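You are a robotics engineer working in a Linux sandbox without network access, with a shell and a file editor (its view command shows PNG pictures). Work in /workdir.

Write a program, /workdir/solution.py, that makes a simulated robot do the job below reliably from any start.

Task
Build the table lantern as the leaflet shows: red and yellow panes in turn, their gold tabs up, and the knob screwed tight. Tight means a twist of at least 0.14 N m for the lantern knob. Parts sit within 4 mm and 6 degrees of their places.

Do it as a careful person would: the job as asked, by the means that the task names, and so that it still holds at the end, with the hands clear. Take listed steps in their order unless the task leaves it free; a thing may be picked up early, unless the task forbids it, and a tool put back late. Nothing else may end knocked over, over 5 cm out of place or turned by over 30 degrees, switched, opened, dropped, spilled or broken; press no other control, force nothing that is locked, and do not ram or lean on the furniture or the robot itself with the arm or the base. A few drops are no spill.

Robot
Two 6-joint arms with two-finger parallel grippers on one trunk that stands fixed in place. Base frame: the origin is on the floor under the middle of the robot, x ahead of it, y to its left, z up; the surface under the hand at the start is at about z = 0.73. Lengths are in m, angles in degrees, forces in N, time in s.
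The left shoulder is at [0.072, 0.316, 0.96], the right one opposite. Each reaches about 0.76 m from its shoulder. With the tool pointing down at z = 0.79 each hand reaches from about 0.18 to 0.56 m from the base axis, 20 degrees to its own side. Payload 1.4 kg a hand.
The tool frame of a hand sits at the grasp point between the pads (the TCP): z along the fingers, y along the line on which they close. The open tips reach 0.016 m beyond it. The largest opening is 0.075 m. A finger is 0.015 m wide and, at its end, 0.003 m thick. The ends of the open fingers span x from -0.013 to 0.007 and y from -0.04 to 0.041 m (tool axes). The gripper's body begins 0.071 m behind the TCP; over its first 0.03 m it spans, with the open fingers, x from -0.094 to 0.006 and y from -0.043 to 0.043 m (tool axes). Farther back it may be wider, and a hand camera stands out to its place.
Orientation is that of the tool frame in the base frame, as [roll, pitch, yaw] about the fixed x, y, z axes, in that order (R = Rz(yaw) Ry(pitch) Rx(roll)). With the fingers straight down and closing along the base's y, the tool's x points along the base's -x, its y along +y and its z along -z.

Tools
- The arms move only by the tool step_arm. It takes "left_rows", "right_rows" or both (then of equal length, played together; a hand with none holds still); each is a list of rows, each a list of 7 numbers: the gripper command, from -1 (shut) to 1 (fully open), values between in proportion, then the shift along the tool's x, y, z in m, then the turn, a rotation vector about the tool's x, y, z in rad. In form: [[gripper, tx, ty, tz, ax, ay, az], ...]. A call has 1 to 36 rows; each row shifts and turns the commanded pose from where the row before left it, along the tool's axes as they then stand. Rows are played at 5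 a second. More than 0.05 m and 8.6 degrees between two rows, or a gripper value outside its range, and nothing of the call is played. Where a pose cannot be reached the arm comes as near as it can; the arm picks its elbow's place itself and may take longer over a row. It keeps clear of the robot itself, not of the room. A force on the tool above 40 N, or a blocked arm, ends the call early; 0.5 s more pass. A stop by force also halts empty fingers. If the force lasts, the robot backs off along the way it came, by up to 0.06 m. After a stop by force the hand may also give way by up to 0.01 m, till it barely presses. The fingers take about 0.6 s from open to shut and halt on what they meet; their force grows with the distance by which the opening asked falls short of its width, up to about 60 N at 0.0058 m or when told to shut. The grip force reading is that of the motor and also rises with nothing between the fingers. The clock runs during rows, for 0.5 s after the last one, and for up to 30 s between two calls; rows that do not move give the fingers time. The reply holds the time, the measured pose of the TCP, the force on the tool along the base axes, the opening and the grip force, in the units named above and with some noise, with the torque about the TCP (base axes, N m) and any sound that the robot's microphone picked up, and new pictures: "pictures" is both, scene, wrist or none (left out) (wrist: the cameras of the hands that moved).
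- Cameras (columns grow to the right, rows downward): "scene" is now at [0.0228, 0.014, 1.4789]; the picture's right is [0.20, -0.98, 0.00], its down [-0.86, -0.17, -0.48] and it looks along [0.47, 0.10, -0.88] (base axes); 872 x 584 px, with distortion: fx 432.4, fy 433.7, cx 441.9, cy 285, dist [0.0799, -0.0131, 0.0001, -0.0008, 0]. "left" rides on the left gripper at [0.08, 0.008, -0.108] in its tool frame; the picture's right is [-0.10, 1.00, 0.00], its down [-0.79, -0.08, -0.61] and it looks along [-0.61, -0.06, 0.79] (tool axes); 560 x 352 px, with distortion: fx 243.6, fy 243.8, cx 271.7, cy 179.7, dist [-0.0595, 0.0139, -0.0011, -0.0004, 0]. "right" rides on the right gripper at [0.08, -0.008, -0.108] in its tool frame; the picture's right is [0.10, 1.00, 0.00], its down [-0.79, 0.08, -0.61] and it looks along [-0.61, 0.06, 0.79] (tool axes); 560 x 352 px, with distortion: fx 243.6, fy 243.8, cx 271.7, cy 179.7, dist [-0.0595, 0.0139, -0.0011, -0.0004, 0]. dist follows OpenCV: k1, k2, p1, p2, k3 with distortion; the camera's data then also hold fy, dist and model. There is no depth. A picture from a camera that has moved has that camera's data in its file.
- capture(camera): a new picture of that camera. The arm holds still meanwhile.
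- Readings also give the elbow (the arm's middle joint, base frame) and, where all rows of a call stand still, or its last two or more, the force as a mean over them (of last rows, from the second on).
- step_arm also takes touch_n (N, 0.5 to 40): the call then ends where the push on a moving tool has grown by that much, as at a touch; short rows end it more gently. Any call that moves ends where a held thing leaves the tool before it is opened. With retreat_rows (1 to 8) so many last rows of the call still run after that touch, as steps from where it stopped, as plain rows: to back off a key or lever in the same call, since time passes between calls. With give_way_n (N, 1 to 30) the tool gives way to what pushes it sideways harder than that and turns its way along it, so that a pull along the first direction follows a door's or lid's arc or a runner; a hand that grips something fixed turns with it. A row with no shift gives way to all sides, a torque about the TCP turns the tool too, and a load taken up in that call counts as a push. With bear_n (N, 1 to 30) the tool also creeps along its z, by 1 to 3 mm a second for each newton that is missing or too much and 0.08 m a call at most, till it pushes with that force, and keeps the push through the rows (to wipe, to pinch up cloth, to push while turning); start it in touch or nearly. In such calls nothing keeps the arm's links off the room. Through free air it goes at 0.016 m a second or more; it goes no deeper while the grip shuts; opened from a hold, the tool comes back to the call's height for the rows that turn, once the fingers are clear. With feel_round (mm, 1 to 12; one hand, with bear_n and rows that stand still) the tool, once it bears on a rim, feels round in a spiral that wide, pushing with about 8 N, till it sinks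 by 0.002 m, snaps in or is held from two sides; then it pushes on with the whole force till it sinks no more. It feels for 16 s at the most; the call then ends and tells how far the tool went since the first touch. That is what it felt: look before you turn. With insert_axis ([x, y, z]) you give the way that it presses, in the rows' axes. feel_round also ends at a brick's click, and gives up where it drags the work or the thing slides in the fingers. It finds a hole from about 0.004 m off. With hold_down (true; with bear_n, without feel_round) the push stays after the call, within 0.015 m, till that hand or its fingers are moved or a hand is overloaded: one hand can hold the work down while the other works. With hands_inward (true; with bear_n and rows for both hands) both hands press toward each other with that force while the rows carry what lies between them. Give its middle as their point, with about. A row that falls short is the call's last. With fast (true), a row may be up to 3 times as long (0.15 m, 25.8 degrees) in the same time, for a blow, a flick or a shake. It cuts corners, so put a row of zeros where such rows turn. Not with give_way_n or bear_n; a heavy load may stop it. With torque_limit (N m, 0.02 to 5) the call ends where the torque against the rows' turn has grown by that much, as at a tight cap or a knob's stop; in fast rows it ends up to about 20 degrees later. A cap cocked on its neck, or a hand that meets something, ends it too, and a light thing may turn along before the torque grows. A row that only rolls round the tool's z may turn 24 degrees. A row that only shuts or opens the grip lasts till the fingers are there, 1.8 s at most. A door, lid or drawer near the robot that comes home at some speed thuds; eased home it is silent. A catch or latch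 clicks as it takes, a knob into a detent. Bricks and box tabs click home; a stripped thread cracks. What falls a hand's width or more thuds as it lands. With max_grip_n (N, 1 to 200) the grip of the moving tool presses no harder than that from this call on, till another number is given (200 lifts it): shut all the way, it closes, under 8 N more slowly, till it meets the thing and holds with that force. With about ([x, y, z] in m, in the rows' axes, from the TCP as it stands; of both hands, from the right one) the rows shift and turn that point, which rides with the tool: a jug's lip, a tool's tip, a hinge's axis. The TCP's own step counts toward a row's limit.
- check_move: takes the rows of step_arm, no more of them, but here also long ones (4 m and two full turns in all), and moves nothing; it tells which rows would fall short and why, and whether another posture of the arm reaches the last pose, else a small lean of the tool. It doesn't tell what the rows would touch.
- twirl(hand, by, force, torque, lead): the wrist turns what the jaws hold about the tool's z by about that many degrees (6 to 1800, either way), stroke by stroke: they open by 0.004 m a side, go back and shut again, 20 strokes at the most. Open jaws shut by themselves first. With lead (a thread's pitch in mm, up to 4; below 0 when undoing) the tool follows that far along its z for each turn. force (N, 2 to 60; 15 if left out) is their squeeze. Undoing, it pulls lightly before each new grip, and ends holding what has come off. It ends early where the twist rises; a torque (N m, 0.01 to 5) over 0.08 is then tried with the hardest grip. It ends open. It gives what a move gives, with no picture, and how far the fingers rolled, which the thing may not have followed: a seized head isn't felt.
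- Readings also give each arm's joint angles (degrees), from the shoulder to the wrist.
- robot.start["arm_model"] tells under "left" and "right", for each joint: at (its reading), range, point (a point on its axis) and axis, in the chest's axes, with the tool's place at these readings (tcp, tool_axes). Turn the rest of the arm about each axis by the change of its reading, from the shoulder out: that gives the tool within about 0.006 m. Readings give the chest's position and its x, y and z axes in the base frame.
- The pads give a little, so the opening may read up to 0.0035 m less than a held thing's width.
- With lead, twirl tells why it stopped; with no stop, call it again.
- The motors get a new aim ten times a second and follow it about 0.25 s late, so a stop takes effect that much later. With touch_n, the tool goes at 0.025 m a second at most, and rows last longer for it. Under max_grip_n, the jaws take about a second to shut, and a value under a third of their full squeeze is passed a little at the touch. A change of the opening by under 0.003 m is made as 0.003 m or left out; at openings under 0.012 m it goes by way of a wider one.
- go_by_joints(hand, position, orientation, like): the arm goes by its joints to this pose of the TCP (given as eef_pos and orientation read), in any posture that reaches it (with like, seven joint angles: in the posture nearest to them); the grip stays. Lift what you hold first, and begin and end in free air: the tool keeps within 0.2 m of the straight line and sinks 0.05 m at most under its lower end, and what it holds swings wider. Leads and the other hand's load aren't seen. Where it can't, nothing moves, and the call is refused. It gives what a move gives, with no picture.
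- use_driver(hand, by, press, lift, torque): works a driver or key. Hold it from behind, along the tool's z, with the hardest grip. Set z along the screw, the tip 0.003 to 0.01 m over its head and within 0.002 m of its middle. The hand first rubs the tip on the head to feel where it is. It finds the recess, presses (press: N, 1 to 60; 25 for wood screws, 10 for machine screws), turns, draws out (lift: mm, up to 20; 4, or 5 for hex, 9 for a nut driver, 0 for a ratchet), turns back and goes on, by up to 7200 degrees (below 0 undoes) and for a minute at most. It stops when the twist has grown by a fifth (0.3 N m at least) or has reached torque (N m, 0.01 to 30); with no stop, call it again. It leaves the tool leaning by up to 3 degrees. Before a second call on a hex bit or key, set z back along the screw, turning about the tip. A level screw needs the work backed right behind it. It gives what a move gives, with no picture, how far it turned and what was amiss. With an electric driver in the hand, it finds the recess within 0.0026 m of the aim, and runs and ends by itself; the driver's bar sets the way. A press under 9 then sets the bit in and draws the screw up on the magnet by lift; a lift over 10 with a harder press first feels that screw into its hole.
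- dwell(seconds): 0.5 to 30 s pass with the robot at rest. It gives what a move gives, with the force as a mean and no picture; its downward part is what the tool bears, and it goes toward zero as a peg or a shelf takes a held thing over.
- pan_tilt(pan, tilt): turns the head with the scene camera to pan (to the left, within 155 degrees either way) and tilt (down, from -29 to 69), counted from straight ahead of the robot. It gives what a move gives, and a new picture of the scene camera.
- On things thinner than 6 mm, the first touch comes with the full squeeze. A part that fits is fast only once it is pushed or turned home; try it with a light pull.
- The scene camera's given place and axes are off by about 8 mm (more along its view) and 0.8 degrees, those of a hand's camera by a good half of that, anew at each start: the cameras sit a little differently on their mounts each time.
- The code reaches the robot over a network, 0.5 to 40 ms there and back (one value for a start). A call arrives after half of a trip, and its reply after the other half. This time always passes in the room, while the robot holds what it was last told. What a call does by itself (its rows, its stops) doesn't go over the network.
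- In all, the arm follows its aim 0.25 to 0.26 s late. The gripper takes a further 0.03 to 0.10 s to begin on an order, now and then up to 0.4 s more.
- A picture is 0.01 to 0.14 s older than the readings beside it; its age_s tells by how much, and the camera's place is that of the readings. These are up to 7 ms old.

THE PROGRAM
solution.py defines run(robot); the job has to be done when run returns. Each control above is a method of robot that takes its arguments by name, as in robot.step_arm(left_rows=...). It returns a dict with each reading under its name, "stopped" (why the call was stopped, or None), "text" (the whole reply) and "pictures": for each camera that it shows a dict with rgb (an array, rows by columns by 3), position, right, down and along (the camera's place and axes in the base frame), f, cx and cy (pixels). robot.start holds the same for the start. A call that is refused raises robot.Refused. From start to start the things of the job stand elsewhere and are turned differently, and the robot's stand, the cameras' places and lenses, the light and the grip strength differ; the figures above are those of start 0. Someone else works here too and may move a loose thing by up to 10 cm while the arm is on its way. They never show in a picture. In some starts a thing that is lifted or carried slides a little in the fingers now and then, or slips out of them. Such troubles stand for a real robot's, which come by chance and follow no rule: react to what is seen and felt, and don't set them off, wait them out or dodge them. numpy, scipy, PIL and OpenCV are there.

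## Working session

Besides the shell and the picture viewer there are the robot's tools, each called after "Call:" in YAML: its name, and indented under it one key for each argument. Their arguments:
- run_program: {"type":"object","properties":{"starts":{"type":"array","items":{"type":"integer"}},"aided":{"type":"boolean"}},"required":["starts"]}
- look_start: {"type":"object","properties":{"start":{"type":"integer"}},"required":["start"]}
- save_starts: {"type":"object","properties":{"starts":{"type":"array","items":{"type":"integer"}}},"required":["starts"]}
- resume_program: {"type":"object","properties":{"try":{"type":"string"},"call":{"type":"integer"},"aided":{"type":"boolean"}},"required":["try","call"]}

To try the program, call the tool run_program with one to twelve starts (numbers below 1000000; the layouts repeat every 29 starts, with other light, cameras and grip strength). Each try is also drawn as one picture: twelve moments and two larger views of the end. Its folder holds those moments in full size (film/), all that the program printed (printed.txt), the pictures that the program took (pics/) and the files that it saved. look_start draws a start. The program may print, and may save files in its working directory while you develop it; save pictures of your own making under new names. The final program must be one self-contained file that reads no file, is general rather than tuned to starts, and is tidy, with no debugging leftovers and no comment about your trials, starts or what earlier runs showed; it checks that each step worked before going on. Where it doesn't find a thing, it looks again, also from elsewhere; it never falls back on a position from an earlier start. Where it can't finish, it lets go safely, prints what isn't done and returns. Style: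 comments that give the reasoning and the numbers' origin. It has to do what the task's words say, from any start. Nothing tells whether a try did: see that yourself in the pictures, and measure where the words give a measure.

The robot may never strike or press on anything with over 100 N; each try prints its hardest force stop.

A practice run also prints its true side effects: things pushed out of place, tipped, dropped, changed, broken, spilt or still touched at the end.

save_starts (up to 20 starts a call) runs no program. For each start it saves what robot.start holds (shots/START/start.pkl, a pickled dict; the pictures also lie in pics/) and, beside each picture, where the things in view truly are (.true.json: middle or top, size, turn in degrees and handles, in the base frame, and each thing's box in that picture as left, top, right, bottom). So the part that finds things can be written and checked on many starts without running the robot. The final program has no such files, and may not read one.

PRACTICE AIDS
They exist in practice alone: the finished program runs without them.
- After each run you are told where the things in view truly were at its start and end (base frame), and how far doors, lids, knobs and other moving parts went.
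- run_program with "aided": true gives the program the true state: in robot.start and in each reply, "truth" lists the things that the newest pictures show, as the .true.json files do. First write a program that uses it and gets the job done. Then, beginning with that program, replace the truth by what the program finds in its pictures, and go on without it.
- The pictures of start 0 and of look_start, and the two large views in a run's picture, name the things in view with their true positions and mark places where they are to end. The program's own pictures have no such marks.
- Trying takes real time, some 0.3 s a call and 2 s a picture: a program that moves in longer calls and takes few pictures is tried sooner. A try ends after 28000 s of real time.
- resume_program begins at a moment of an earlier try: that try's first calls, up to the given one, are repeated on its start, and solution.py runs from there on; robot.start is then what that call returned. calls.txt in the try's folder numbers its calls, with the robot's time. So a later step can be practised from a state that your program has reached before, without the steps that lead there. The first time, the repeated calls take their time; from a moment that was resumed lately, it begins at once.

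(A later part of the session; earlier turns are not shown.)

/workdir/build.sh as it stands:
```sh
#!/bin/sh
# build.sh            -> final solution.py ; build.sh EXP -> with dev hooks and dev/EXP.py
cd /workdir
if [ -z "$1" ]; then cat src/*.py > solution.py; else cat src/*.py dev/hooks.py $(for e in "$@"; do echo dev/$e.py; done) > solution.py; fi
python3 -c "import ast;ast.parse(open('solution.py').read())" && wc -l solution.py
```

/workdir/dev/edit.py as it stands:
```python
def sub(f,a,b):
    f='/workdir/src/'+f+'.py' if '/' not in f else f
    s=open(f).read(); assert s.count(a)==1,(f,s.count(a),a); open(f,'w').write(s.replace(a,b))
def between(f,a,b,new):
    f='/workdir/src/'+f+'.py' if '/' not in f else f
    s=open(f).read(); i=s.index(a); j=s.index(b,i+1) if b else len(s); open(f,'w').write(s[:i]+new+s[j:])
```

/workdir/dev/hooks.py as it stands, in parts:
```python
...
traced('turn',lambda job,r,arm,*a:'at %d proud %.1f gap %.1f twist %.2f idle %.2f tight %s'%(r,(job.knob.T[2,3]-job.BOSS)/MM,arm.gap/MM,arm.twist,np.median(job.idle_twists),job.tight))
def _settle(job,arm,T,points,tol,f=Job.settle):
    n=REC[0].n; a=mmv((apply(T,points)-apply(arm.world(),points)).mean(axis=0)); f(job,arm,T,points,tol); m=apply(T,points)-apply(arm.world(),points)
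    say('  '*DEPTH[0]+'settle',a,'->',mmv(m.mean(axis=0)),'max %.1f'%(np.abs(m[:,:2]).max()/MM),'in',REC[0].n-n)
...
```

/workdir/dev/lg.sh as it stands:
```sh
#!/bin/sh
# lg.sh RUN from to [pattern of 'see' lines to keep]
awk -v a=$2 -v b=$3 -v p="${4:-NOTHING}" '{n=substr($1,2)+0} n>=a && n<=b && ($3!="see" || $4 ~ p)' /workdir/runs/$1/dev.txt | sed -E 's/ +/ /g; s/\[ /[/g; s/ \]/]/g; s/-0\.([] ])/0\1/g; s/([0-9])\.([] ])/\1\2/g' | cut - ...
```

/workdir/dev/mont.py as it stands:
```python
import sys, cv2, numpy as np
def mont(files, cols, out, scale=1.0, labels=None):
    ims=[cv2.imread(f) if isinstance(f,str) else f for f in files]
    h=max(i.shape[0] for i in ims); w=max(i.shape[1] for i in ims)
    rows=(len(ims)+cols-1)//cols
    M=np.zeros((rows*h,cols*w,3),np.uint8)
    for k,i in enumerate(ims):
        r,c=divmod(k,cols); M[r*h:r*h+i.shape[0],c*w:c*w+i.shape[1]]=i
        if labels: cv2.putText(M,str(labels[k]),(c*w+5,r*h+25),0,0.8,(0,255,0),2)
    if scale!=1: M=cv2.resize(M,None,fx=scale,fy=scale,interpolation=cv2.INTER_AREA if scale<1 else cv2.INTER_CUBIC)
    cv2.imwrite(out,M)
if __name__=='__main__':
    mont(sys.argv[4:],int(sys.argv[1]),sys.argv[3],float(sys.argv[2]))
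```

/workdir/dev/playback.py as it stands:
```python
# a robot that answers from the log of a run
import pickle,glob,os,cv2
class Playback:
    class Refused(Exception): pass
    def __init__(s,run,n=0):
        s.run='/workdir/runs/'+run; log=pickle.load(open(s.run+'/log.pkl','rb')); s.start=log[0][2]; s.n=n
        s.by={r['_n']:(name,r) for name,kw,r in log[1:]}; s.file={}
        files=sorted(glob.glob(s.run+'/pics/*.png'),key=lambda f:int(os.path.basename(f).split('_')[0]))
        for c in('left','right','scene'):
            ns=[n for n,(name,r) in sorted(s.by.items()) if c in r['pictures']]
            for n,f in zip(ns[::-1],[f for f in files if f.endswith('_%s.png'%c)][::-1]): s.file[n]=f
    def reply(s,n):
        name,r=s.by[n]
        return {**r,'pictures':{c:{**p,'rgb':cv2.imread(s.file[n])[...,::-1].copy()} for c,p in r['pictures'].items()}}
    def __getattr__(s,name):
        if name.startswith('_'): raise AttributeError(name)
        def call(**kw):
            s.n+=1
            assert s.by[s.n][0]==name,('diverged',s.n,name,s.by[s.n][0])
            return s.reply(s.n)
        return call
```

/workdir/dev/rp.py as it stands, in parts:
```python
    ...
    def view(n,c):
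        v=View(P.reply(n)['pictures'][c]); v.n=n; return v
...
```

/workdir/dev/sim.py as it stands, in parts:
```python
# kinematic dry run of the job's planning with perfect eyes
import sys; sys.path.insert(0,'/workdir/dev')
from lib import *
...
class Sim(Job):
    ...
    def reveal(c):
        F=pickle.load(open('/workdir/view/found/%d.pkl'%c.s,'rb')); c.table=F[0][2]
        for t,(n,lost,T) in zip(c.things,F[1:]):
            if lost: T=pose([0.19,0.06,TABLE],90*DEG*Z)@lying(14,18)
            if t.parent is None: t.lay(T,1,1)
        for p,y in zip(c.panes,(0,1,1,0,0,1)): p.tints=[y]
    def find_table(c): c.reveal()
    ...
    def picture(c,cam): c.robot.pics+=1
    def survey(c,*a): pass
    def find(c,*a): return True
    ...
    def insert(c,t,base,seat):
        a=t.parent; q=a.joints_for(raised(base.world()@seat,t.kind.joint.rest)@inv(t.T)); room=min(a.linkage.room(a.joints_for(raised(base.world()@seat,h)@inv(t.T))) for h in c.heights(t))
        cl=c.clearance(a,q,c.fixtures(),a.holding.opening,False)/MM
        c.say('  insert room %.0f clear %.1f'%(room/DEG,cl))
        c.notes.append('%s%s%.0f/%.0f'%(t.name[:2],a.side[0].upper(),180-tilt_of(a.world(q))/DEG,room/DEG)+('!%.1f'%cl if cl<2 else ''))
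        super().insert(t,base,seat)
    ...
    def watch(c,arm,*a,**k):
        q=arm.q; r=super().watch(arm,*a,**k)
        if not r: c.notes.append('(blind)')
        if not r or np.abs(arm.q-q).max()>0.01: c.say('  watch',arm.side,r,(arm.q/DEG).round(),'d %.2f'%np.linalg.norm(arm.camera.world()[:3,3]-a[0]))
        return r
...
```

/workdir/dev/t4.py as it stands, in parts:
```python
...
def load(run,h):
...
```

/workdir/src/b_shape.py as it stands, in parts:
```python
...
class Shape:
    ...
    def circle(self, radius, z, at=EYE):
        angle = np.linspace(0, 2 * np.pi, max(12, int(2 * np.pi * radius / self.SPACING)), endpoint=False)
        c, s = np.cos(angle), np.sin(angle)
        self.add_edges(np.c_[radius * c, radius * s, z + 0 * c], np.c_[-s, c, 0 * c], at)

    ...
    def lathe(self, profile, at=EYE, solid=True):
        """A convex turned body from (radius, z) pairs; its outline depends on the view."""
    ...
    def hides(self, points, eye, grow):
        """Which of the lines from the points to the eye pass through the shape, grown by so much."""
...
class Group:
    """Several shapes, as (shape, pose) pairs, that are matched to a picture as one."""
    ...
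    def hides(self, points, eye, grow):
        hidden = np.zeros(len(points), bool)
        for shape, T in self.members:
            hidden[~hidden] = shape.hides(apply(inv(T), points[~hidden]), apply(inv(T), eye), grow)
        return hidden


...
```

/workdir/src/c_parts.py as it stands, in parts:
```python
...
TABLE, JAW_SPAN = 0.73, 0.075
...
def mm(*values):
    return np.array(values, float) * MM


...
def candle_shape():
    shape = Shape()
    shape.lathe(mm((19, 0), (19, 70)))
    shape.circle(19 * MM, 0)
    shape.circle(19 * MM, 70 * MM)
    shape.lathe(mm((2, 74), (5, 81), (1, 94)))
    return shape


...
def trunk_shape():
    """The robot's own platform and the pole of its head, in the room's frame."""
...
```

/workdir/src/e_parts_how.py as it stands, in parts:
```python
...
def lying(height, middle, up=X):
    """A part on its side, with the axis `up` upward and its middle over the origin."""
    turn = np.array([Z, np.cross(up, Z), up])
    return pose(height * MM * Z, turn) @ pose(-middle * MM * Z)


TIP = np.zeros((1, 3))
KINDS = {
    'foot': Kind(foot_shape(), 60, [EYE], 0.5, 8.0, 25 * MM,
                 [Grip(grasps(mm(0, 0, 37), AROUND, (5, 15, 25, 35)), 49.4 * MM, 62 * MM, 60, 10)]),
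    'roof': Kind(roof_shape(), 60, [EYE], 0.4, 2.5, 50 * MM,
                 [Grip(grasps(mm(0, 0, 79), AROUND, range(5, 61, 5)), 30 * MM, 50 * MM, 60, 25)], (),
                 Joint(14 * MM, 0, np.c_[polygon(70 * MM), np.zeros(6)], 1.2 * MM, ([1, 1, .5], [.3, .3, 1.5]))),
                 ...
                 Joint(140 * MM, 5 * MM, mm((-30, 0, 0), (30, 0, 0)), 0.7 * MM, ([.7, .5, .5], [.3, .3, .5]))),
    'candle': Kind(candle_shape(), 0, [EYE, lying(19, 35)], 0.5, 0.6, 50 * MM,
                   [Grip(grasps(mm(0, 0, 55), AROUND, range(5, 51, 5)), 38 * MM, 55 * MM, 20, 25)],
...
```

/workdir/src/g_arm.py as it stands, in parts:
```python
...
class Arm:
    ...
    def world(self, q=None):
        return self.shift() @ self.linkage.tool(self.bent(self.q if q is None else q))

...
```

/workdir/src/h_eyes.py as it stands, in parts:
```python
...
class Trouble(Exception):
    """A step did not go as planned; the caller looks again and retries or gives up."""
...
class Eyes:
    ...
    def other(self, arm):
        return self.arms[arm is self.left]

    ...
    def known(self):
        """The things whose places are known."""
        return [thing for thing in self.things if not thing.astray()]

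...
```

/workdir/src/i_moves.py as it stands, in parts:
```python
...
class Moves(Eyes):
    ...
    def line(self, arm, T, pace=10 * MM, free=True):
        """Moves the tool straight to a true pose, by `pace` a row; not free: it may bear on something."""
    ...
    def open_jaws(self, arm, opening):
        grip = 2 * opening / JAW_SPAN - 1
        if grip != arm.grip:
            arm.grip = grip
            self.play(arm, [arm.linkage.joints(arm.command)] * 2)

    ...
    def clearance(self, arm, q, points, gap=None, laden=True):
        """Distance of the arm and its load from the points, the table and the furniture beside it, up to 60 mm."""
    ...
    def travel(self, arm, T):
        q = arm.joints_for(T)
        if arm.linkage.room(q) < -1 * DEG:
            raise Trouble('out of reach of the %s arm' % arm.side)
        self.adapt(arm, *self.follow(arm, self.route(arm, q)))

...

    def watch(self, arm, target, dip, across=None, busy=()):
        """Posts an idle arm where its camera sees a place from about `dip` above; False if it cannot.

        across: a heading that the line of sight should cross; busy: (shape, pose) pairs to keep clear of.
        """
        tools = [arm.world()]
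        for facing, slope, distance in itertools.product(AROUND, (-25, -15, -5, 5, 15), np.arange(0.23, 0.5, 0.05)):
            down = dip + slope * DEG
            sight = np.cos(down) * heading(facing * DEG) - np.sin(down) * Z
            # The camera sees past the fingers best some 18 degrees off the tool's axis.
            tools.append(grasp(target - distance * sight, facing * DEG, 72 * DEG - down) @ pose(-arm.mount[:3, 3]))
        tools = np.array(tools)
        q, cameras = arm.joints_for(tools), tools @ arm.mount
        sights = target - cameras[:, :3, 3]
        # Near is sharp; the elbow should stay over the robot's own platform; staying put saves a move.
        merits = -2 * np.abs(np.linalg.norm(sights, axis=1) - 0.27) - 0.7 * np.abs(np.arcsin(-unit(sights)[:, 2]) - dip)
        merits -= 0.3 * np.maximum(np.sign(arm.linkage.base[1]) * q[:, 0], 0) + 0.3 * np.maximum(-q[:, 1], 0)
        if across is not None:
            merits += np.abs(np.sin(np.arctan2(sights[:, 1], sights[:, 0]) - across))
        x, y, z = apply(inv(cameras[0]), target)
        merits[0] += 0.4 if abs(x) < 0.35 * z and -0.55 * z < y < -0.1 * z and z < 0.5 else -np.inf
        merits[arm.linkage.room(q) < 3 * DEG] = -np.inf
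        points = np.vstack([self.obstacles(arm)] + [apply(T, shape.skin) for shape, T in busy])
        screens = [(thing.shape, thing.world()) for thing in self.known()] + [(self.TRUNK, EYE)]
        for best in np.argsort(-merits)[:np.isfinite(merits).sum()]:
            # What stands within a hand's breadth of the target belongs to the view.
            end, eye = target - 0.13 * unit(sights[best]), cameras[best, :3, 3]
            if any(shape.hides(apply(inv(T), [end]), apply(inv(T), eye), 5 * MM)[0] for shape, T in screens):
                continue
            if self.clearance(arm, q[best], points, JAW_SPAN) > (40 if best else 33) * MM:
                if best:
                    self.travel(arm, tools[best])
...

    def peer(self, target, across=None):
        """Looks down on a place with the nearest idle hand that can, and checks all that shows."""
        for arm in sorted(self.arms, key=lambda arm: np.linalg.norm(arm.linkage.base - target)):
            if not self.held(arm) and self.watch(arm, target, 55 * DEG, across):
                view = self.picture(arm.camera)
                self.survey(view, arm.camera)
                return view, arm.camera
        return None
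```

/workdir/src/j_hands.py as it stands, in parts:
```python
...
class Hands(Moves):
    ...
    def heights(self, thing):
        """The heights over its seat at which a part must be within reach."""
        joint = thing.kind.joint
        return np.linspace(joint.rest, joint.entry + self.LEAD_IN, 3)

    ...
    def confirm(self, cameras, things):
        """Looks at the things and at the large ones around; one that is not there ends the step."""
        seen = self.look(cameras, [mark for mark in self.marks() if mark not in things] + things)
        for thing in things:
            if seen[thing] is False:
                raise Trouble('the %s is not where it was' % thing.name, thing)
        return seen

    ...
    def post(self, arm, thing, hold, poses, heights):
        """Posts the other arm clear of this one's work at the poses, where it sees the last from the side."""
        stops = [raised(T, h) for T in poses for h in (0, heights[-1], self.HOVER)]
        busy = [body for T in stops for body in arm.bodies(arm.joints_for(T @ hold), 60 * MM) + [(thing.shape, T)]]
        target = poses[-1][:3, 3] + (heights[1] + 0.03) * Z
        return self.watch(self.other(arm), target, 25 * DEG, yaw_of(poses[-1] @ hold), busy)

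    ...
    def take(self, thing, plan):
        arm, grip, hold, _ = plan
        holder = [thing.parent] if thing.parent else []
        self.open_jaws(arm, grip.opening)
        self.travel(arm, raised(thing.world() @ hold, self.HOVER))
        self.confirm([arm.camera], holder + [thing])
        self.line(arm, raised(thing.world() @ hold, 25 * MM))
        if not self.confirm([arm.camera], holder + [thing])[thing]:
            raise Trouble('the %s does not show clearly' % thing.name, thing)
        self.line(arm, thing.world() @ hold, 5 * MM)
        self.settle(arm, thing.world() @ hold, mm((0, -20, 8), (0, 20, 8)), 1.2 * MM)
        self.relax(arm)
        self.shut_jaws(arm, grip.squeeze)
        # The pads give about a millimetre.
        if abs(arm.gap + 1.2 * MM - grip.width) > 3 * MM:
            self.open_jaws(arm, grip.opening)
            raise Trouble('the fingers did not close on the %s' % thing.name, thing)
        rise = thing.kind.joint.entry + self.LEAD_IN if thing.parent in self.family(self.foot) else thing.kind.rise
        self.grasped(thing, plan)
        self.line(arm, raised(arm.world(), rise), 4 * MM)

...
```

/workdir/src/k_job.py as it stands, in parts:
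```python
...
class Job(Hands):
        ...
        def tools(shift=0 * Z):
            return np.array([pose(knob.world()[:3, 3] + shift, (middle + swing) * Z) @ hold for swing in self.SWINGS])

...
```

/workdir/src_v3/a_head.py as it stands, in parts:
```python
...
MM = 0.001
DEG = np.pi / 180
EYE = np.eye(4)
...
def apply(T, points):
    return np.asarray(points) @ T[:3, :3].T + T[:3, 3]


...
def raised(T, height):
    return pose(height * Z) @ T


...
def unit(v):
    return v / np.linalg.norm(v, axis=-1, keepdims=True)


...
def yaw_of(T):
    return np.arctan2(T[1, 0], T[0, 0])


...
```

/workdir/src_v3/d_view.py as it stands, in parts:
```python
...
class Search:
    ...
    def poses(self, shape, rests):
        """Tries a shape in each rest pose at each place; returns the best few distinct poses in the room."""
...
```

View /workdir/view/ov.png

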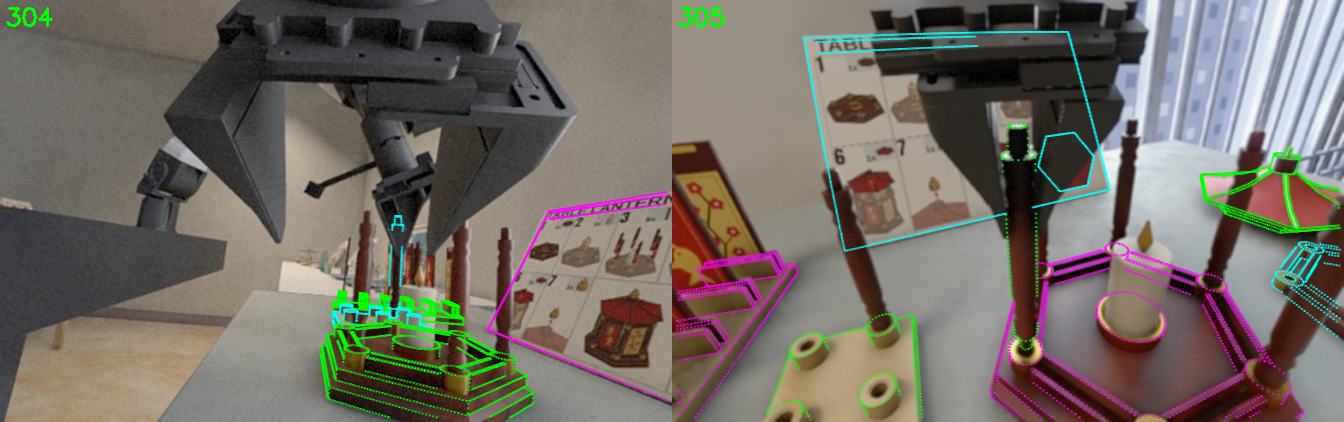

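```bash
cd /workdir; export OMP_NUM_THREADS=1 OPENBLAS_NUM_THREADS=1; cat > /tmp/ed4.py <<'E'
import sys; sys.path.insert(0,'/workdir/dev')
from edit import *
sub('i_moves','''    def watch(self, arm, target, dip, across=None, busy=()):''','''    def watch(self, arm, target, dip, across=None, busy=(), wanted=()):''')
sub('i_moves','''        across: a heading that the line of sight should cross; busy: (shape, pose) pairs to keep clear of.
''','''        across: a heading that the line of sight should cross; busy: (shape, pose) pairs to keep clear of;
        wanted: points that should not be hidden.
''')
sub('i_moves','merits[0] += 0.4 if','merits[0] += 0.12 if')
between('i_moves',"        screens = [(thing.shape","    def peer",'''        screens = Group([(thing.shape, thing.world()) for thing in self.known() if thing.parent not in self.arms] + [(self.TRUNK, EYE)])
        best, best_merit = None, -np.inf
        for each in np.argsort(-merits):
            if merits[each] <= best_merit:
                break
            # What stands within a hand's breadth of the target belongs to the view.
            blocked, *hidden = screens.hides(np.array([target - 0.13 * unit(sights[each]), *wanted]), cameras[each, :3, 3], 3 * MM)
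            merit = merits[each] - 0.6 * sum(hidden) / max(len(hidden), 1)
            if not blocked and merit > best_merit and self.clearance(arm, q[each], points, JAW_SPAN) > (40 if each else 33) * MM:
                best, best_merit = each, merit
        if best is None:
            return False
        if best:
            self.travel(arm, tools[best])
        self.open_jaws(arm, JAW_SPAN)
        return True

''')
sub('j_hands','''        return self.watch(self.other(arm), target, 25 * DEG, yaw_of(poses[-1] @ hold), busy)''','''        tips = thing.kind.joint.points if thing.kind.joint else TIP
        wanted = [point for h in mm(-8, 5, 20) for point in apply(raised(poses[-1], heights[-1] + h), tips)]
        return self.watch(self.other(arm), target, 25 * DEG, yaw_of(poses[-1] @ hold), busy, wanted)''')
sub('j_hands','target = poses[-1][:3, 3] + (heights[1] + 0.03) * Z','target = poses[-1][:3, 3] + (heights[-1] + 0.01) * Z')
sub('/workdir/dev/sim.py','p.tints=[y]','p.tints=[y]*30')
sub('/workdir/dev/sim.py','def survey(c,*a): pass','def survey(c,*a): return []')
E
python3 /tmp/ed4.py; V=1 python3 dev/sim.py 1 2>&1 | tail -70 | cut -c1-260; cat /tmp/rp2.txt
```

```text
     14s cpu   2   watch left True [-41.   4. 105.  50.  -4. -10.] d 0.33
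     17s cpu   3   watch left True [ -0.   6.  95.  61. -11. -28.] d 0.38
     27s cpu   4   watch right True [ 46.  11. 112.  25.  -0.   1.] d 0.28
     33s cpu   5   watch right True [ 30.   1. 114.  69.  11. 105.] d 0.28
     41s cpu   7   watch left True [-45. -20. 122.  47.  -8. -13.] d 0.38
     41s cpu   7 take candle right w38 tilt 25 room 23 clear 26.0
     61s cpu   8   insert room 24 clear 26.9
     77s cpu   9   watch right True [ 15.   2. 138.  -1. -34. -31.] d 0.28
     77s cpu   9 take post left w16 tilt 25 room 39 clear 13.9
     96s cpu  10   insert room 18 clear 26.1
    111s cpu  11   watch right True [  6.  13. 113.  30. -47. -58.] d 0.38
    111s cpu  11 take post left w16 tilt 25 room 40 clear 23.9
    128s cpu  12   insert room 20 clear 29.4
    144s cpu  13   watch right True [  2.   0. 149.   3. -58. -57.] d 0.28
    144s cpu  13 take post left w16 tilt 25 room 37 clear 13.9
    162s cpu  14   insert room 25 clear 31.8
    176s cpu  20 take post left w16 tilt 25 room 36 clear 23.9
    190s cpu  20   insert room 29 clear 28.0
    204s cpu  22 take post left w16 tilt 25 room 32 clear 13.9
    221s cpu  23   insert room 33 clear 38.4
    236s cpu  25   watch right True [ 16.   6. 121.  34. -49. -65.] d 0.38
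    236s cpu  25 take post left w16 tilt 25 room 31 clear 25.4
    251s cpu  25   insert room 35 clear 29.4
    268s cpu  27   watch left True [-15.   0.  97.  59.  36.  52.] d 0.28
    268s cpu  27 take crown right w22 tilt 20 room 36 clear 1.9
    288s cpu  30   insert room 21 clear 25.2
    301s cpu  30   watch right True [ 43.  -0. 111.  18.  -2.  -1.] d 0.28
    301s cpu  30 take pane left w5 tilt 35 room 27 clear 26.3
    329s cpu  34   insert room 15 clear 3.1
    352s cpu  35   watch right True [ 86. -14. 113.  59.  48.  61.] d 0.33
    352s cpu  35 take pane left w5 tilt 25 room 26 clear 27.8
    378s cpu  39   insert room 14 clear 3.0
    404s cpu  42   watch right True [  7.   7.  94.  53. -47. -56.] d 0.33
    404s cpu  42 take pane left w60 tilt 45 room 36 clear 36.7
    425s cpu  44   insert room 18 clear 2.7
    448s cpu  45   watch right True [ 35. -14. 121.  29. -31. -27.] d 0.28
    448s cpu  45 take pane left w60 tilt 25 room 22 clear 34.0
    466s cpu  46   insert room 17 clear 2.6
    492s cpu  48   watch right True [ 83.  -2. 114.  55.  61.  75.] d 0.33
    492s cpu  48 take pane left w60 tilt 45 room 27 clear 36.7
    515s cpu  50   insert room 15 clear 3.0
    537s cpu  52   watch right True [77. -4. 84. 69. 29. 38.] d 0.43
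    537s cpu  52 take pane left w60 tilt 45 room 21 clear 26.3
    558s cpu  53   insert room 16 clear 2.3
    581s cpu  54   watch left True [-7. -1. 91. 72. 38. 61.] d 0.33
    581s cpu  54 take roof right w30 tilt 30 room 30 clear 27.7
    603s cpu  55   insert room 16 clear 28.5
    621s cpu  56   watch right True [ 12. -10. 135.  61.  21. 103.] d 0.28
    623s cpu  58   watch left True [-22.  -5.  82.  68.  25.  30.] d 0.28
    623s cpu  58 take knob right w28 tilt 40 room 39 clear 4.1
    646s cpu  59   insert room 27 clear 9.6
1 sim 705 cpu 61 calls 335 pics 249 foot[411  41] conv 11.4 caR25/24 poL25/18 poL25/20 poL25/25 poL25/29 poL25/33 poL25/35 crR20/21 paL35/15 paL25/14 paL45/18 paL25/17 paL45/15 paL45/16 roR30/16 knR50/27 screwL 17
```

```bash
cd /workdir; export OMP_NUM_THREADS=1 OPENBLAS_NUM_THREADS=1; cat /tmp/rp2.txt | cut -c1-900; ./build.sh few events full; mkdir -p /tmp/sim; (for n in 6 9 13 17 25; do V=1 python3 dev/sim.py $n > /tmp/sim/$n.txt 2>&1; done > /dev/null 2>&1 &)
```

```text
2336 solution.py
```

Call:
run_program:
  starts: [1,3,4,5]
  aided: true

```text
start 1: the program ran to its end; ended at 120 s after 34 calls; force stops 0; side effects: ln candle is still touched; picture: runs/028_start1/film.png
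truly, at the start (base frame, m): lantern foot middle [0.413, 0.037, 0.75], turned -176.0 degrees; battery candle middle [0.532, -0.124, 0.777], turned -70.0 degrees; lantern post middle [0.364, 0.253, 0.82], turned 176.0 degrees; lantern post middle [0.419, 0.249, 0.82], turned 176.0 degrees; lantern post middle [0.474, 0.245, 0.82], turned 176.0 degrees; lantern post middle [0.36, 0.199, 0.82], turned 176.0 degrees; lantern post middle [0.415, 0.195, 0.82], turned 176.0 degrees; lantern post middle [0.47, 0.191, 0.82], turned 176.0 degrees; fish pane middle [0.391, 0.371, 0.82], turned -87.0 degrees; blossom pane middle [0.438, 0.373, 0.82], turned -87.0 degrees; fish pane middle [0.538, 0.377, 0.82], turned -87.0 degrees; blossom pane middle [0.491, 0.375, 0.82], turned -87.0 degrees; fish pane middle [0.588, 0.38, 0.82], turned -87.0 degrees; blossom pane middle [0.638, 0.382, 0.82], turned -87.0 degrees; crown frame middle [0.297, -0.201, 0.736], turned -80.0 degrees; lantern roof middle [0.525, -0.309, 0.779], turned -82.0 degrees
truly, at the end (base frame, m): lantern foot middle [0.413, 0.037, 0.75], turned -176.0 degrees; battery candle middle [0.413, 0.038, 0.819], turned -35.0 degrees; lantern post middle [0.364, 0.253, 0.82], turned 176.0 degrees; lantern post middle [0.419, 0.249, 0.82], turned 176.0 degrees; lantern post middle [0.474, 0.245, 0.82], turned 176.0 degrees; lantern post middle [0.36, 0.199, 0.82], turned 176.0 degrees; lantern post middle [0.415, 0.195, 0.82], turned 176.0 degrees; lantern post middle [0.47, 0.191, 0.82], turned 176.0 degrees; fish pane middle [0.391, 0.371, 0.82], turned -87.0 degrees; blossom pane middle [0.438, 0.373, 0.82], turned -87.0 degrees; blossom pane middle [0.491, 0.375, 0.82], turned -87.0 degrees; fish pane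 middle [0.588, 0.38, 0.82], turned -87.0 degrees; blossom pane middle [0.638, 0.382, 0.82], turned -87.0 degrees; crown frame middle [0.297, -0.201, 0.736], turned -80.0 degrees; lantern roof middle [0.525, -0.309, 0.779], turned -82.0 degrees; lantern knob middle [0.255, -0.347, 0.744], turned -130.0 degrees
.py", line 1827, in insert
    self.settle(arm, pose(offset * heading(yaw_of(T))) @ T, apply(thing.T, joint.points), joint.tolerance, way)
    ~~~~~~~~~~~^^^^^^^^^^^^^^^^^^^^^^^^^^^^^^^^^^^^^^^^^^^^^^^^^^^^^^^^^^^^^^^^^^^^^^^^^^^^^^^^^^^^^^^^^^^^^^^^
  File "solution.py", line 2236, in _settle
    n=REC[0].n; a=mmv((apply(T,points)-apply(arm.world(),points)).mean(axis=0)); f(job,arm,T,points,tol); m=apply(T,points)-apply(arm.world(),points)
                                                                                 ~^^^^^^^^^^^^^^^^^^^^^^
TypeError: 'numpy.ndarray' object is not callable

start 3: the program ran to its end; ended at 121 s after 34 calls; force stops 0; side effects: ln candle is still touched; picture: runs/028_start3/film.png
truly, at the start (base frame, m): lantern foot middle [0.357, 0.025, 0.75], turned -89.0 degrees; battery candle middle [0.522, -0.155, 0.777], turned 117.0 degrees; lantern post middle [0.308, 0.234, 0.82], turned -180.0 degrees; lantern post middle [0.363, 0.234, 0.82], turned -180.0 degrees; lantern post middle [0.418, 0.234, 0.82], turned -180.0 degrees; lantern post middle [0.308, 0.18, 0.82], turned -180.0 degrees; lantern post middle [0.363, 0.18, 0.82], turned -180.0 degrees; lantern post middle [0.418, 0.18, 0.82], turned -180.0 degrees; fish pane middle [0.337, 0.453, 0.82], turned -111.0 degrees; blossom pane middle [0.381, 0.436, 0.82], turned -111.0 degrees; fish pane middle [0.475, 0.4, 0.82], turned -111.0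 degrees; blossom pane middle [0.43, 0.417, 0.82], turned -111.0 degrees; fish pane middle [0.521, 0.382, 0.82], turned -111.0 degrees; blossom pane middle [0.568, 0.364, 0.82], turned -111.0 degrees; crown frame middle [0.306, -0.209, 0.736], turned -84.0 degrees; lantern roof middle [0.453, -0.398, 0.779], turned -68.0 degrees
truly, at the end (base frame, m): lantern foot middle [0.357, 0.025, 0.75], turned -89.0 degrees; battery candle middle [0.358, 0.028, 0.818], turned 147.0 degrees; lantern post middle [0.308, 0.234, 0.82], turned -180.0 degrees; lantern post middle [0.363, 0.234, 0.82], turned -180.0 degrees; lantern post middle [0.418, 0.234, 0.82], turned -180.0 degrees; lantern post middle [0.308, 0.18, 0.82], turned -180.0 degrees; lantern post middle [0.363, 0.18, 0.82], turned -180.0 degrees; lantern post middle [0.418, 0.18, 0.82], turned -180.0 degrees; fish pane middle [0.337, 0.453, 0.82], turned -111.0 degrees; blossom pane middle [0.381, 0.436, 0.82], turned -111.0 degrees; fish pane middle [0.475, 0.4, 0.82], turned -111.0 degrees; blossom pane middle [0.43, 0.417, 0.82], turned -111.0 degrees; fish pane middle [0.521, 0.382, 0.82], turned -111.0 degrees; blossom pane middle [0.568, 0.364, 0.82], turned -111.0 degrees; crown frame middle [0.306, -0.209, 0.736], turned -84.0 degrees; lantern roof middle [0.453, -0.398, 0.779], turned -68.0 degrees
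.py", line 1827, in insert
    self.settle(arm, pose(offset * heading(yaw_of(T))) @ T, apply(thing.T, joint.points), joint.tolerance, way)
    ~~~~~~~~~~~^^^^^^^^^^^^^^^^^^^^^^^^^^^^^^^^^^^^^^^^^^^^^^^^^^^^^^^^^^^^^^^^^^^^^^^^^^^^^^^^^^^^^^^^^^^^^^^^
  File "solution.py", line 2236, in _settle
    n=REC[0].n; a=mmv((apply(T,points)-apply(arm.world(),points)).mean(axis=0)); f(job,arm,T,points,tol); m=apply(T,points)-apply(arm.world(),points)
                                                                                 ~^^^^^^^^^^^^^^^^^^^^^^
TypeError: 'numpy.ndarray' object is not callable

start 4: the program ran to its end; ended at 114 s after 34 calls; force stops 0; side effects: ln candle is still touched; ln candle does not stay where it was left; picture: runs/028_start4/film.png
truly, at the start (base frame, m): lantern foot middle [0.422, -0.053, 0.75], turned -103.0 degrees; battery candle middle [0.608, -0.144, 0.777], turned -145.0 degrees; lantern post middle [0.441, 0.175, 0.82], turned -180.0 degrees; lantern post middle [0.496, 0.175, 0.82], turned -180.0 degrees; lantern post middle [0.551, 0.175, 0.82], turned -180.0 degrees; lantern post middle [0.441, 0.121, 0.82], turned -180.0 degrees; lantern post middle [0.496, 0.121, 0.82], turned -180.0 degrees; lantern post middle [0.551, 0.121, 0.82], turned -180.0 degrees; fish pane middle [0.275, 0.291, 0.82], turned -75.0 degrees; blossom pane middle [0.321, 0.303, 0.82], turned -75.0 degrees; fish pane middle [0.418, 0.328, 0.82], turned -75.0 degrees; blossom pane middle [0.372, 0.317, 0.82], turned -75.0 degrees; fish pane middle [0.466, 0.341, 0.82], turned -75.0 degrees; blossom pane middle [0.514, 0.353, 0.82], turned -75.0 degrees; crown frame middle [0.359, -0.342, 0.736], turned -79.0 degrees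; lantern roof middle [0.595, -0.422, 0.779], turned -63.0 degrees
truly, at the end (base frame, m): lantern foot middle [0.422, -0.053, 0.75], turned -103.0 degrees; battery candle middle [0.424, -0.05, 0.819], turned -128.0 degrees; lantern post middle [0.441, 0.175, 0.82], turned -180.0 degrees; lantern post middle [0.496, 0.175, 0.82], turned -180.0 degrees; lantern post middle [0.551, 0.175, 0.82], turned -180.0 degrees; lantern post middle [0.441, 0.121, 0.82], turned -180.0 degrees; lantern post middle [0.496, 0.121, 0.82], turned -180.0 degrees; lantern post middle [0.551, 0.121, 0.82], turned -180.0 degrees; fish pane middle [0.275, 0.291, 0.82], turned -75.0 degrees; blossom pane middle [0.321, 0.303, 0.82], turned -75.0 degrees; fish pane middle [0.418, 0.328, 0.82], turned -75.0 degrees; blossom pane middle [0.372, 0.317, 0.82], turned -75.0 degrees; fish pane middle [0.466, 0.341, 0.82], turned -75.0 degrees; blossom pane middle [0.514, 0.353, 0.82], turned -75.0 degrees; crown frame middle [0.359, -0.342, 0.736], turned -79.0 degrees; lantern roof middle [0.595, -0.422, 0.779], turned -63.0 degrees
.py", line 1827, in insert
    self.settle(arm, pose(offset * heading(yaw_of(T))) @ T, apply(thing.T, joint.points), joint.tolerance, way)
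    ~~~~~~~~~~~^^^^^^^^^^^^^^^^^^^^^^^^^^^^^^^^^^^^^^^^^^^^^^^^^^^^^^^^^^^^^^^^^^^^^^^^^^^^^^^^^^^^^^^^^^^^^^^^
  File "solution.py", line 2236, in _settle
    n=REC[0].n; a=mmv((apply(T,points)-apply(arm.world(),points)).mean(axis=0)); f(job,arm,T,points,tol); m=apply(T,points)-apply(arm.world(),points)
                                                                                 ~^^^^^^^^^^^^^^^^^^^^^^
TypeError: 'numpy.ndarray' object is not callable

start 5: the program ran to its end; ended at 243 s after 68 calls; force stops 0; side effects: ln candle is still touched; picture: runs/028_start5/film.png
truly, at the start (base frame, m): lantern foot middle [0.375, 0.04, 0.75], turned -82.0 degrees; battery candle middle [0.536, -0.015, 0.777], turned -67.0 degrees; lantern post middle [0.266, 0.262, 0.82], turned 177.0 degrees; lantern post middle [0.321, 0.259, 0.82], turned 177.0 degrees; lantern post middle [0.375, 0.255, 0.82], turned 177.0 degrees; lantern post middle [0.262, 0.208, 0.82], turned 177.0 degrees; lantern post middle [0.317, 0.205, 0.82], turned 177.0 degrees; lantern post middle [0.372, 0.201, 0.82], turned 177.0 degrees; fish pane middle [0.259, 0.415, 0.82], turned -103.0 degrees; blossom pane middle [0.305, 0.405, 0.82], turned -103.0 degrees; fish pane middle [0.402, 0.382, 0.82], turned -103.0 degrees; blossom pane middle [0.356, 0.393, 0.82], turned -103.0 degrees; fish pane middle [0.451, 0.37, 0.82], turned -103.0 degrees; blossom pane middle [0.499, 0.359, 0.82], turned -103.0 degrees; crown frame middle [0.313, -0.282, 0.736], turned 111.0 degrees; lantern roof middle [0.573, -0.397, 0.779], turned 78.0 degrees
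truly, at the end (base frame, m): lantern foot middle [0.375, 0.04, 0.75], turned -82.0 degrees; battery candle middle [0.378, 0.042, 0.82], turned -43.0 degrees; lantern post middle [0.266, 0.262, 0.82], turned 177.0 degrees; lantern post middle [0.321, 0.259, 0.82], turned 177.0 degrees; lantern post middle [0.375, 0.255, 0.82], turned 177.0 degrees; lantern post middle [0.262, 0.208, 0.82], turned 177.0 degrees; lantern post middle [0.317, 0.205, 0.82], turned 177.0 degrees; lantern post middle [0.372, 0.201, 0.82], turned 177.0 degrees; fish pane middle [0.259, 0.415, 0.82], turned -103.0 degrees; blossom pane middle [0.305, 0.405, 0.82], turned -103.0 degrees; fish pane middle [0.402, 0.382, 0.82], turned -103.0 degrees; blossom pane middle [0.356, 0.393, 0.82], turned -103.0 degrees; fish pane middle [0.451, 0.37, 0.82], turned -103.0 degrees; blossom pane middle [0.499, 0.359, 0.82], turned -103.0 degrees; crown frame middle [0.313, -0.282, 0.736], turned 111.0 degrees; lantern roof middle [0.573, -0.397, 0.779], turned 78.0 degrees
Trouble: the candle does not show clearly
Trouble: the candle does not show clearly
.py", line 1827, in insert
    self.settle(arm, pose(offset * heading(yaw_of(T))) @ T, apply(thing.T, joint.points), joint.tolerance, way)
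    ~~~~~~~~~~~^^^^^^^^^^^^^^^^^^^^^^^^^^^^^^^^^^^^^^^^^^^^^^^^^^^^^^^^^^^^^^^^^^^^^^^^^^^^^^^^^^^^^^^^^^^^^^^^
  File "solution.py", line 2236, in _settle
    n=REC[0].n; a=mmv((apply(T,points)-apply(arm.world(),points)).mean(axis=0)); f(job,arm,T,points,tol); m=apply(T,points)-apply(arm.world(),points)
                                                                                 ~^^^^^^^^^^^^^^^^^^^^^^
TypeError: 'numpy.ndarray' object is not callable
```

```bash
cd /workdir; export OMP_NUM_THREADS=1 OPENBLAS_NUM_THREADS=1; sed -i 's/def _settle(job,arm,T,points,tol,f=Job.settle):/def _settle(job,arm,T,points,*tol,f=Job.settle):/; s/f(job,arm,T,points,tol)/f(job,arm,T,points,*tol)/' dev/hooks.py; W=170 sh dev/lg.sh 028_start5 16 62 candle | grep -v CHECK; cut -c1-400 /tmp/rp2.txt; tail -qn1 /tmp/sim/*.txt | cut -c1-400; S=1.2 python3 dev/ov.py 028_start5 $(grep "see candle" runs/028_start5/dev.txt | grep None | grep -o "r#[0-9]*" | head -1 | tr -d 'r#')
```

```text
[16 82s] see candle True s#16 0.85/112 d [0.7 0.6 -0.1 0 0 0] | est-true [-2.1 -6.1 -0.1]
[16 82s] > watch left [374.7 35.8 793.3] 0.4363 -2.222 [] []
[17 92s] < watch True q [-12 -8 112 60 29 60] d 0.38
[17 92s] > take candle plan(right w38)
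[20 102s] see candle True r#20 0.56/337 r#20 0.54/337 d [0.6 -0.3 -0.1 0 0 0] | est-true [-2 -6.4 -0.2]
[21 104s] line to [531.1 -23.1 817] miss [0 -0.3 0 0 0.1 -0.2] F [0 0 2] w 0.0 gap 55.0
[22 104s] see candle None r#22 0.50/348 r#22 0.52/348 d [0 0 0 0 0 0] | est-true [-2.2 -6.5 -0.2]
[22 104s] TROUBLE in take the candle does not show clearly
[22 104s] > take_stock candle
[22 104s] > withdraw
[25 109s] line to [531.3 -23.6 846.3] miss [0.5 0.1 0 0 0 0] F [0 1 -2] w 0.0 gap 55.0
[25 109s] > park right
[27 119s] > park left
[29 125s] see candle True s#29 0.85/112 d [0.1 0.2 0 0 0 0] | est-true [-1.7 -6.1 -0.3]
[29 125s] > find . scene candle
[29 125s] < find False [534.4 -21 729.7] yaw 0.0 tilt 0.0
[29 125s] > add_one [candle]
[30 125s] > find . scene candle
[30 125s] < find True [577.4 -21.5 749] yaw -1.5 tilt 90.0
[30 125s] > peer [513.7 -19.4 749]
[30 125s] > watch right [513.7 -19.4 749] 0.9599 None
[32 146s] < watch True q [46 5 109 34 16 26] d 0.38
[33 146s] see candle False r#33 0.13/181 r#33 0.24/178 d [0 0 0 0 0 0] | est-true [-5.5 -4.8 -28]
[33 146s] > find . right candle
[33 146s] < find True [534.6 -20.6 730] yaw -1.8 tilt 0.0
[33 146s] > watch left [375.1 36 793.2] 0.4363 -2.222 [] []
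[34 159s] < watch True q [-12 -8 111 61 29 60] d 0.38
[34 159s] > take candle plan(right w38)
[37 163s] see candle True r#37 0.64/338 r#37 0.66/338 d [-0.6 -0.6 0 0 0 0] | est-true [-2.1 -6.1 0]
[38 166s] line to [530.9 -22.7 817.2] miss [-1.8 -1.1 -3.8 -0.4 0.6 -0.1] F [-3 -1 1] w 0.0 gap 55.0
[39 166s] see candle None r#39 0.43/347 r#39 0.45/348 d [0 0 0 0 0 0] | est-true [-2.1 -6.1 0]
[39 166s] TROUBLE in take the candle does not show clearly
[39 166s] > take_stock candle
[39 166s] > withdraw
[42 170s] line to [529.5 -23.1 843.8] miss [-0.5 -0.4 -0.6 -0.1 0 -0.1] F [-1 1 -2] w 0.0 gap 55.0
[42 170s] > park right
[44 180s] > park left
[46 186s] see candle True s#46 0.79/112 s#46 0.95/112 d [1.3 1.3 0 0 0 0] | est-true [-0.8 -4.9 0]
[46 186s] > find . scene candle
[46 186s] < find False [535.2 -19.8 730] yaw -1.8 tilt 0.0
[46 186s] > add_one [candle]
[47 186s] > find . scene candle
[47 186s] < find False [535.2 -19.8 730] yaw -1.8 tilt 0.0
[47 186s] > peer [462.2 -78.9 730]
[47 186s] > watch right [462.2 -78.9 730] 0.9599 None
[49 206s] < watch True q [32 9 111 35 1 1] d 0.33
[50 206s] > find . right candle
[50 206s] < find True [535.2 -20.6 730] yaw -1.8 tilt 0.0
[50 206s] > watch left [375.2 36.1 793.1] 0.4363 -2.222 [] []
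[51 219s] < watch True q [-12 -8 112 60 29 60] d 0.38
[51 219s] > take candle plan(right w38)
[54 223s] see candle True r#54 0.73/335 r#54 0.74/335 d [-0.4 -0.1 0 0 0 0] | est-true [-1.6 -5.8 0]
[55 226s] line to [531.4 -22.4 817.3] miss [0.1 -0.2 -0.2 0.1 0.1 0.1] F [0 0 2] w 0.0 gap 55.0
[56 226s] see candle True r#56 0.55/348 r#56 0.58/348 d [-0.2 -0.1 0 0 0 0] | est-true [-1.9 -5.9 0]
[57 229s] line to [531.1 -22.5 792.2] miss [-0.1 -0.2 -0.7 0.1 0.1 0.2] F [4 2 1] w 0.0 gap 55.0
[57 229s] settle [0.1 0.2 0.7] -> [0.1 0.2 0.7] max 0.2 in 0
[59 232s] shut 20 gap 37.2
[60 235s] line to [530.1 -23.3 842] miss [0.2 -0.2 -1 0 0 0] F [0 0 -2] w 0.6 gap 37.2
[61 239s] > insert candle foot [0 0 26.5] yaw 45.0 tilt 0.0
027_start8 ca@56(1.2 -0.7 -0.4) po@89(-0.1 -0.5 -0.3) po@123(0.3 -0.3 -0.3) po@156(-0.1 0.5 -0.1) po@191(-1.4 0.7 1.3) po@224(-2.1 0.5 0.5) po@256(0.2 -0.2 1.1) cr@289(0.2 -0.2 0.6 y-0.1) pa@325(0.4 -0.3 0.6 y-0.3) pa@368(1.3 -0.0 1.1 y-0.4) pa@373(0.3 0.5 1.1 y0.3) pa@381(0.8 -0.5 1.1 y-0.3) pa@392(1.4 0.6 0.9 y0.0) pa@400(0.7 0.1 0.8 y0.3) pa@407(1.5 0.3 0.6 y0.3) pa@427(0.8 -0.7 0.6 y0.3) pa@43
  tints [(428, [0.29, 0.32, 0.37]), (2352, [0.8, 0.81, 0.82]), (0, 0), (0, 0), (0, 0), (20, [0.72, 0.73, 0.74])]
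027_start8 rms [1.02 0.53 0.8 ]
13 sim 573 cpu 52 calls 275 pics 216 foot[474 -60] conv -10.0 best 10.2 of 343 [foot->[416 -27]] caR30/31 poL30/15 poL30/15 poL25/22 poL25/22 poL25/30 poL25/30 crR20/26 paL50/14 paL35/17 paL35/17 paL25/15 paL45/11 GAVE UP a step failed five times ['fit 1 x pane', 'fit 1 x roof', 'fit 1 x knob', 'screw the knob tight']
17 sim 693 cpu 86 calls 314 pics 242 foot[356  60] conv 14.0 caR25/26 poL25/25 poL25/27 poL25/31 poL25/33 poL25/38 poL25/39 crR20/24 paL30/17 paL25/18 paL25/15 paL25/18 paL35/15 paL35/18 (blind) (blind) roR35/22 (blind) (blind) (blind) (blind) (blind) (blind) GAVE UP a step failed five times ['fit 1 x knob', 'screw the knob tight']
25 sim 698 cpu 82 calls 311 pics 243 foot[404  72] conv 11.7 caR25/22 poL25/22 poL25/22 poL25/29 poL25/30 poL25/36 poL25/36 crR20/19 paL35/15 paL25/16 paL25/15 paL35/14 paL25/19 paL40/18 roR35/18 GAVE UP a step failed five times ['fit 1 x knob', 'screw the knob tight']
6 sim 238 cpu 108 calls 109 pics 88 foot[340 153] conv 13.0 (blind) (blind) caR25/18 poL25/31 poL25/34 poL25/35 poL25/39 GAVE UP a step failed five times ['fit 2 x post', 'fit 1 x crown', 'fit 6 x pane', 'fit 1 x roof', 'fit 1 x knob', 'screw the knob tight']
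9 sim 551 cpu 47 calls 270 pics 216 foot[397   1] conv 2.0 best 5.6 of 189 [foot->[373  -3]] caL30/32 poL25/19 poL25/20 poL25/27 poL25/28 poL25/34 poL25/35 crR20/28 paL25/14 paL25/18 paL50/16 paL40/14 paL50/8 GAVE UP a step failed five times ['fit 1 x pane', 'fit 1 x roof', 'fit 1 x knob', 'screw the knob tight']
```

```bash
cd /workdir; export OMP_NUM_THREADS=1; cp view/ov.png /tmp/a.png; BOX="(170,60,390,260)" S=2.5 C=2 python3 dev/ov.py 028_start5 39; cp view/ov.png /tmp/a.png;  RAW=1 BOX="(170,60,390,260)" S=2.5 python3 dev/ov.py 028_start5 39; python3 -c "
import cv2,numpy as np
cv2.imwrite('/workdir/view/ov.png',np.hstack([cv2.imread('/tmp/a.png'),cv2.imread('/workdir/view/ov.png')]))"
```

```text
(no output)
```

View /workdir/view/ov.png

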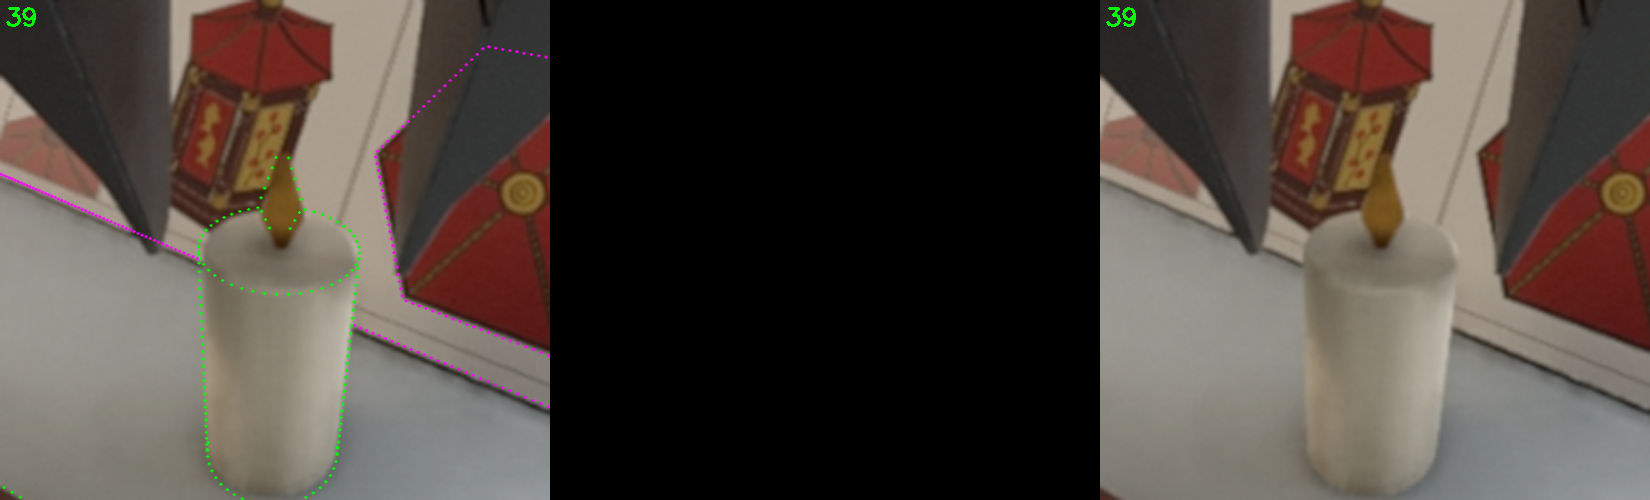

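```bash
cd /workdir; export OMP_NUM_THREADS=1; cat > /tmp/ed5.py <<'E'
import sys; sys.path.insert(0,'/workdir/dev')
from edit import *
sub('c_parts','''    shape.lathe(mm((19, 0), (19, 70)))
    shape.circle(19 * MM, 0)
    shape.circle(19 * MM, 70 * MM)
''','''    shape.lathe(mm((17.7, 0), (18.8, 2), (18.8, 68), (17.7, 70)))
    shape.circle(18.3 * MM, 0.7 * MM)
    shape.circle(18.3 * MM, 69.5 * MM)
''')
sub('e_parts_how','[EYE, lying(19, 35)], 0.5,','[EYE, lying(19, 35)], 0.4,')
between('j_hands',"        self.confirm([arm.camera], holder + [thing])\n","        self.line(arm, thing.world() @ hold, 5 * MM)",'''        seen = self.confirm([arm.camera], holder + [thing])[thing]
        self.line(arm, raised(thing.world() @ hold, 25 * MM))
        if not self.confirm([arm.camera], holder + [thing])[thing] and not seen:
            raise Trouble('the %s does not show clearly' % thing.name, thing)
''')
E
python3 /tmp/ed5.py; for n in 13 9; do grep -E "pane|insert|Trouble" /tmp/sim/$n.txt | tail -16 | head -12 | cut -c1-150; done; cat > /tmp/lay.py <<'E'
import sys; sys.path.insert(0,'/workdir/dev')
from lib import *
ims=[]
for s in map(int,sys.argv[1:]):
    F=pickle.load(open('/workdir/view/found/%d.pkl'%s,'rb')); im=np.full((420,700,3),255,'uint8')
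    px=lambda P:np.c_[350-P[:,1]*520,440-P[:,0]*520].astype(int)
    for n,lost,T in F[1:]:
        for u in px(apply(T,KINDS[n].shape.skin)): cv2.circle(im,tuple(map(int,u)),1,dict(knob=(0,0,255),post=(0,128,0),pane=(255,0,0)).get(n,(90,90,90)),-1)
    for u in px(trunk_shape().skin): cv2.circle(im,tuple(map(int,u)),1,(200,200,200),-1)
    for u in px(np.array([[.06,.3],[.06,-.3]])): cv2.circle(im,tuple(map(int,u)),8,(0,0,0),-1)
    ims.append(cv2.resize(im,None,fx=.7,fy=.7,interpolation=cv2.INTER_AREA)); print(s,'knob',F[-1][2][:3,3].round(3),F[-1][2][:3,2].round(2))
mont(ims,3,'/workdir/view/ov.png',labels=sys.argv[1:])
E
python3 /tmp/lay.py 6 9 13 17 25 2
```

```text
    339s cpu  29 take pane left w5 tilt 50 room 25 clear 24.5
    359s cpu  32   insert room 14 clear 3.1
    379s cpu  34 take pane left w5 tilt 35 room 27 clear 26.3
    399s cpu  35   insert room 17 clear 3.0
    429s cpu  37 take pane left w5 tilt 35 room 22 clear 26.3
    448s cpu  40   insert room 17 clear 3.0
    468s cpu  41 take pane left w60 tilt 25 room 22 clear 34.0
    489s cpu  45   insert room 15 clear 2.5
    518s cpu  47 take pane left w60 tilt 45 room 21 clear 23.3
    539s cpu  48   insert room 11 clear 3.6
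Trouble: no hand can handle the pane where it is
Trouble: no hand can handle the pane where it is
    330s cpu  27 take pane left w5 tilt 25 room 21 clear 27.8
    346s cpu  28   insert room 14 clear 4.1
    370s cpu  28 take pane left w60 tilt 25 room 25 clear 34.0
    389s cpu  30   insert room 18 clear 2.9
    415s cpu  35 take pane left w60 tilt 50 room 32 clear 36.1
    433s cpu  36   insert room 16 clear 3.1
    455s cpu  36 take pane left w60 tilt 40 room 22 clear 26.7
    474s cpu  38   insert room 14 clear 2.8
    496s cpu  39 take pane left w60 tilt 50 room 21 clear 36.1
    516s cpu  44   insert room 8 clear 2.6
Trouble: no hand can handle the pane where it is
Trouble: no hand can handle the pane where it isTraceback (most recent call last):
  File "/tmp/lay.py", line 8, in <module>
    for u in px(apply(T,KINDS[n].shape.skin)): cv2.circle(im,tuple(map(int,u)),1,dict(knob=(0,0,255),post=(0,128,0),pane=(255,0,0)).get(n,(90,90,90)),-1)
                        ~~~~~^^^
KeyError: 'head'
```

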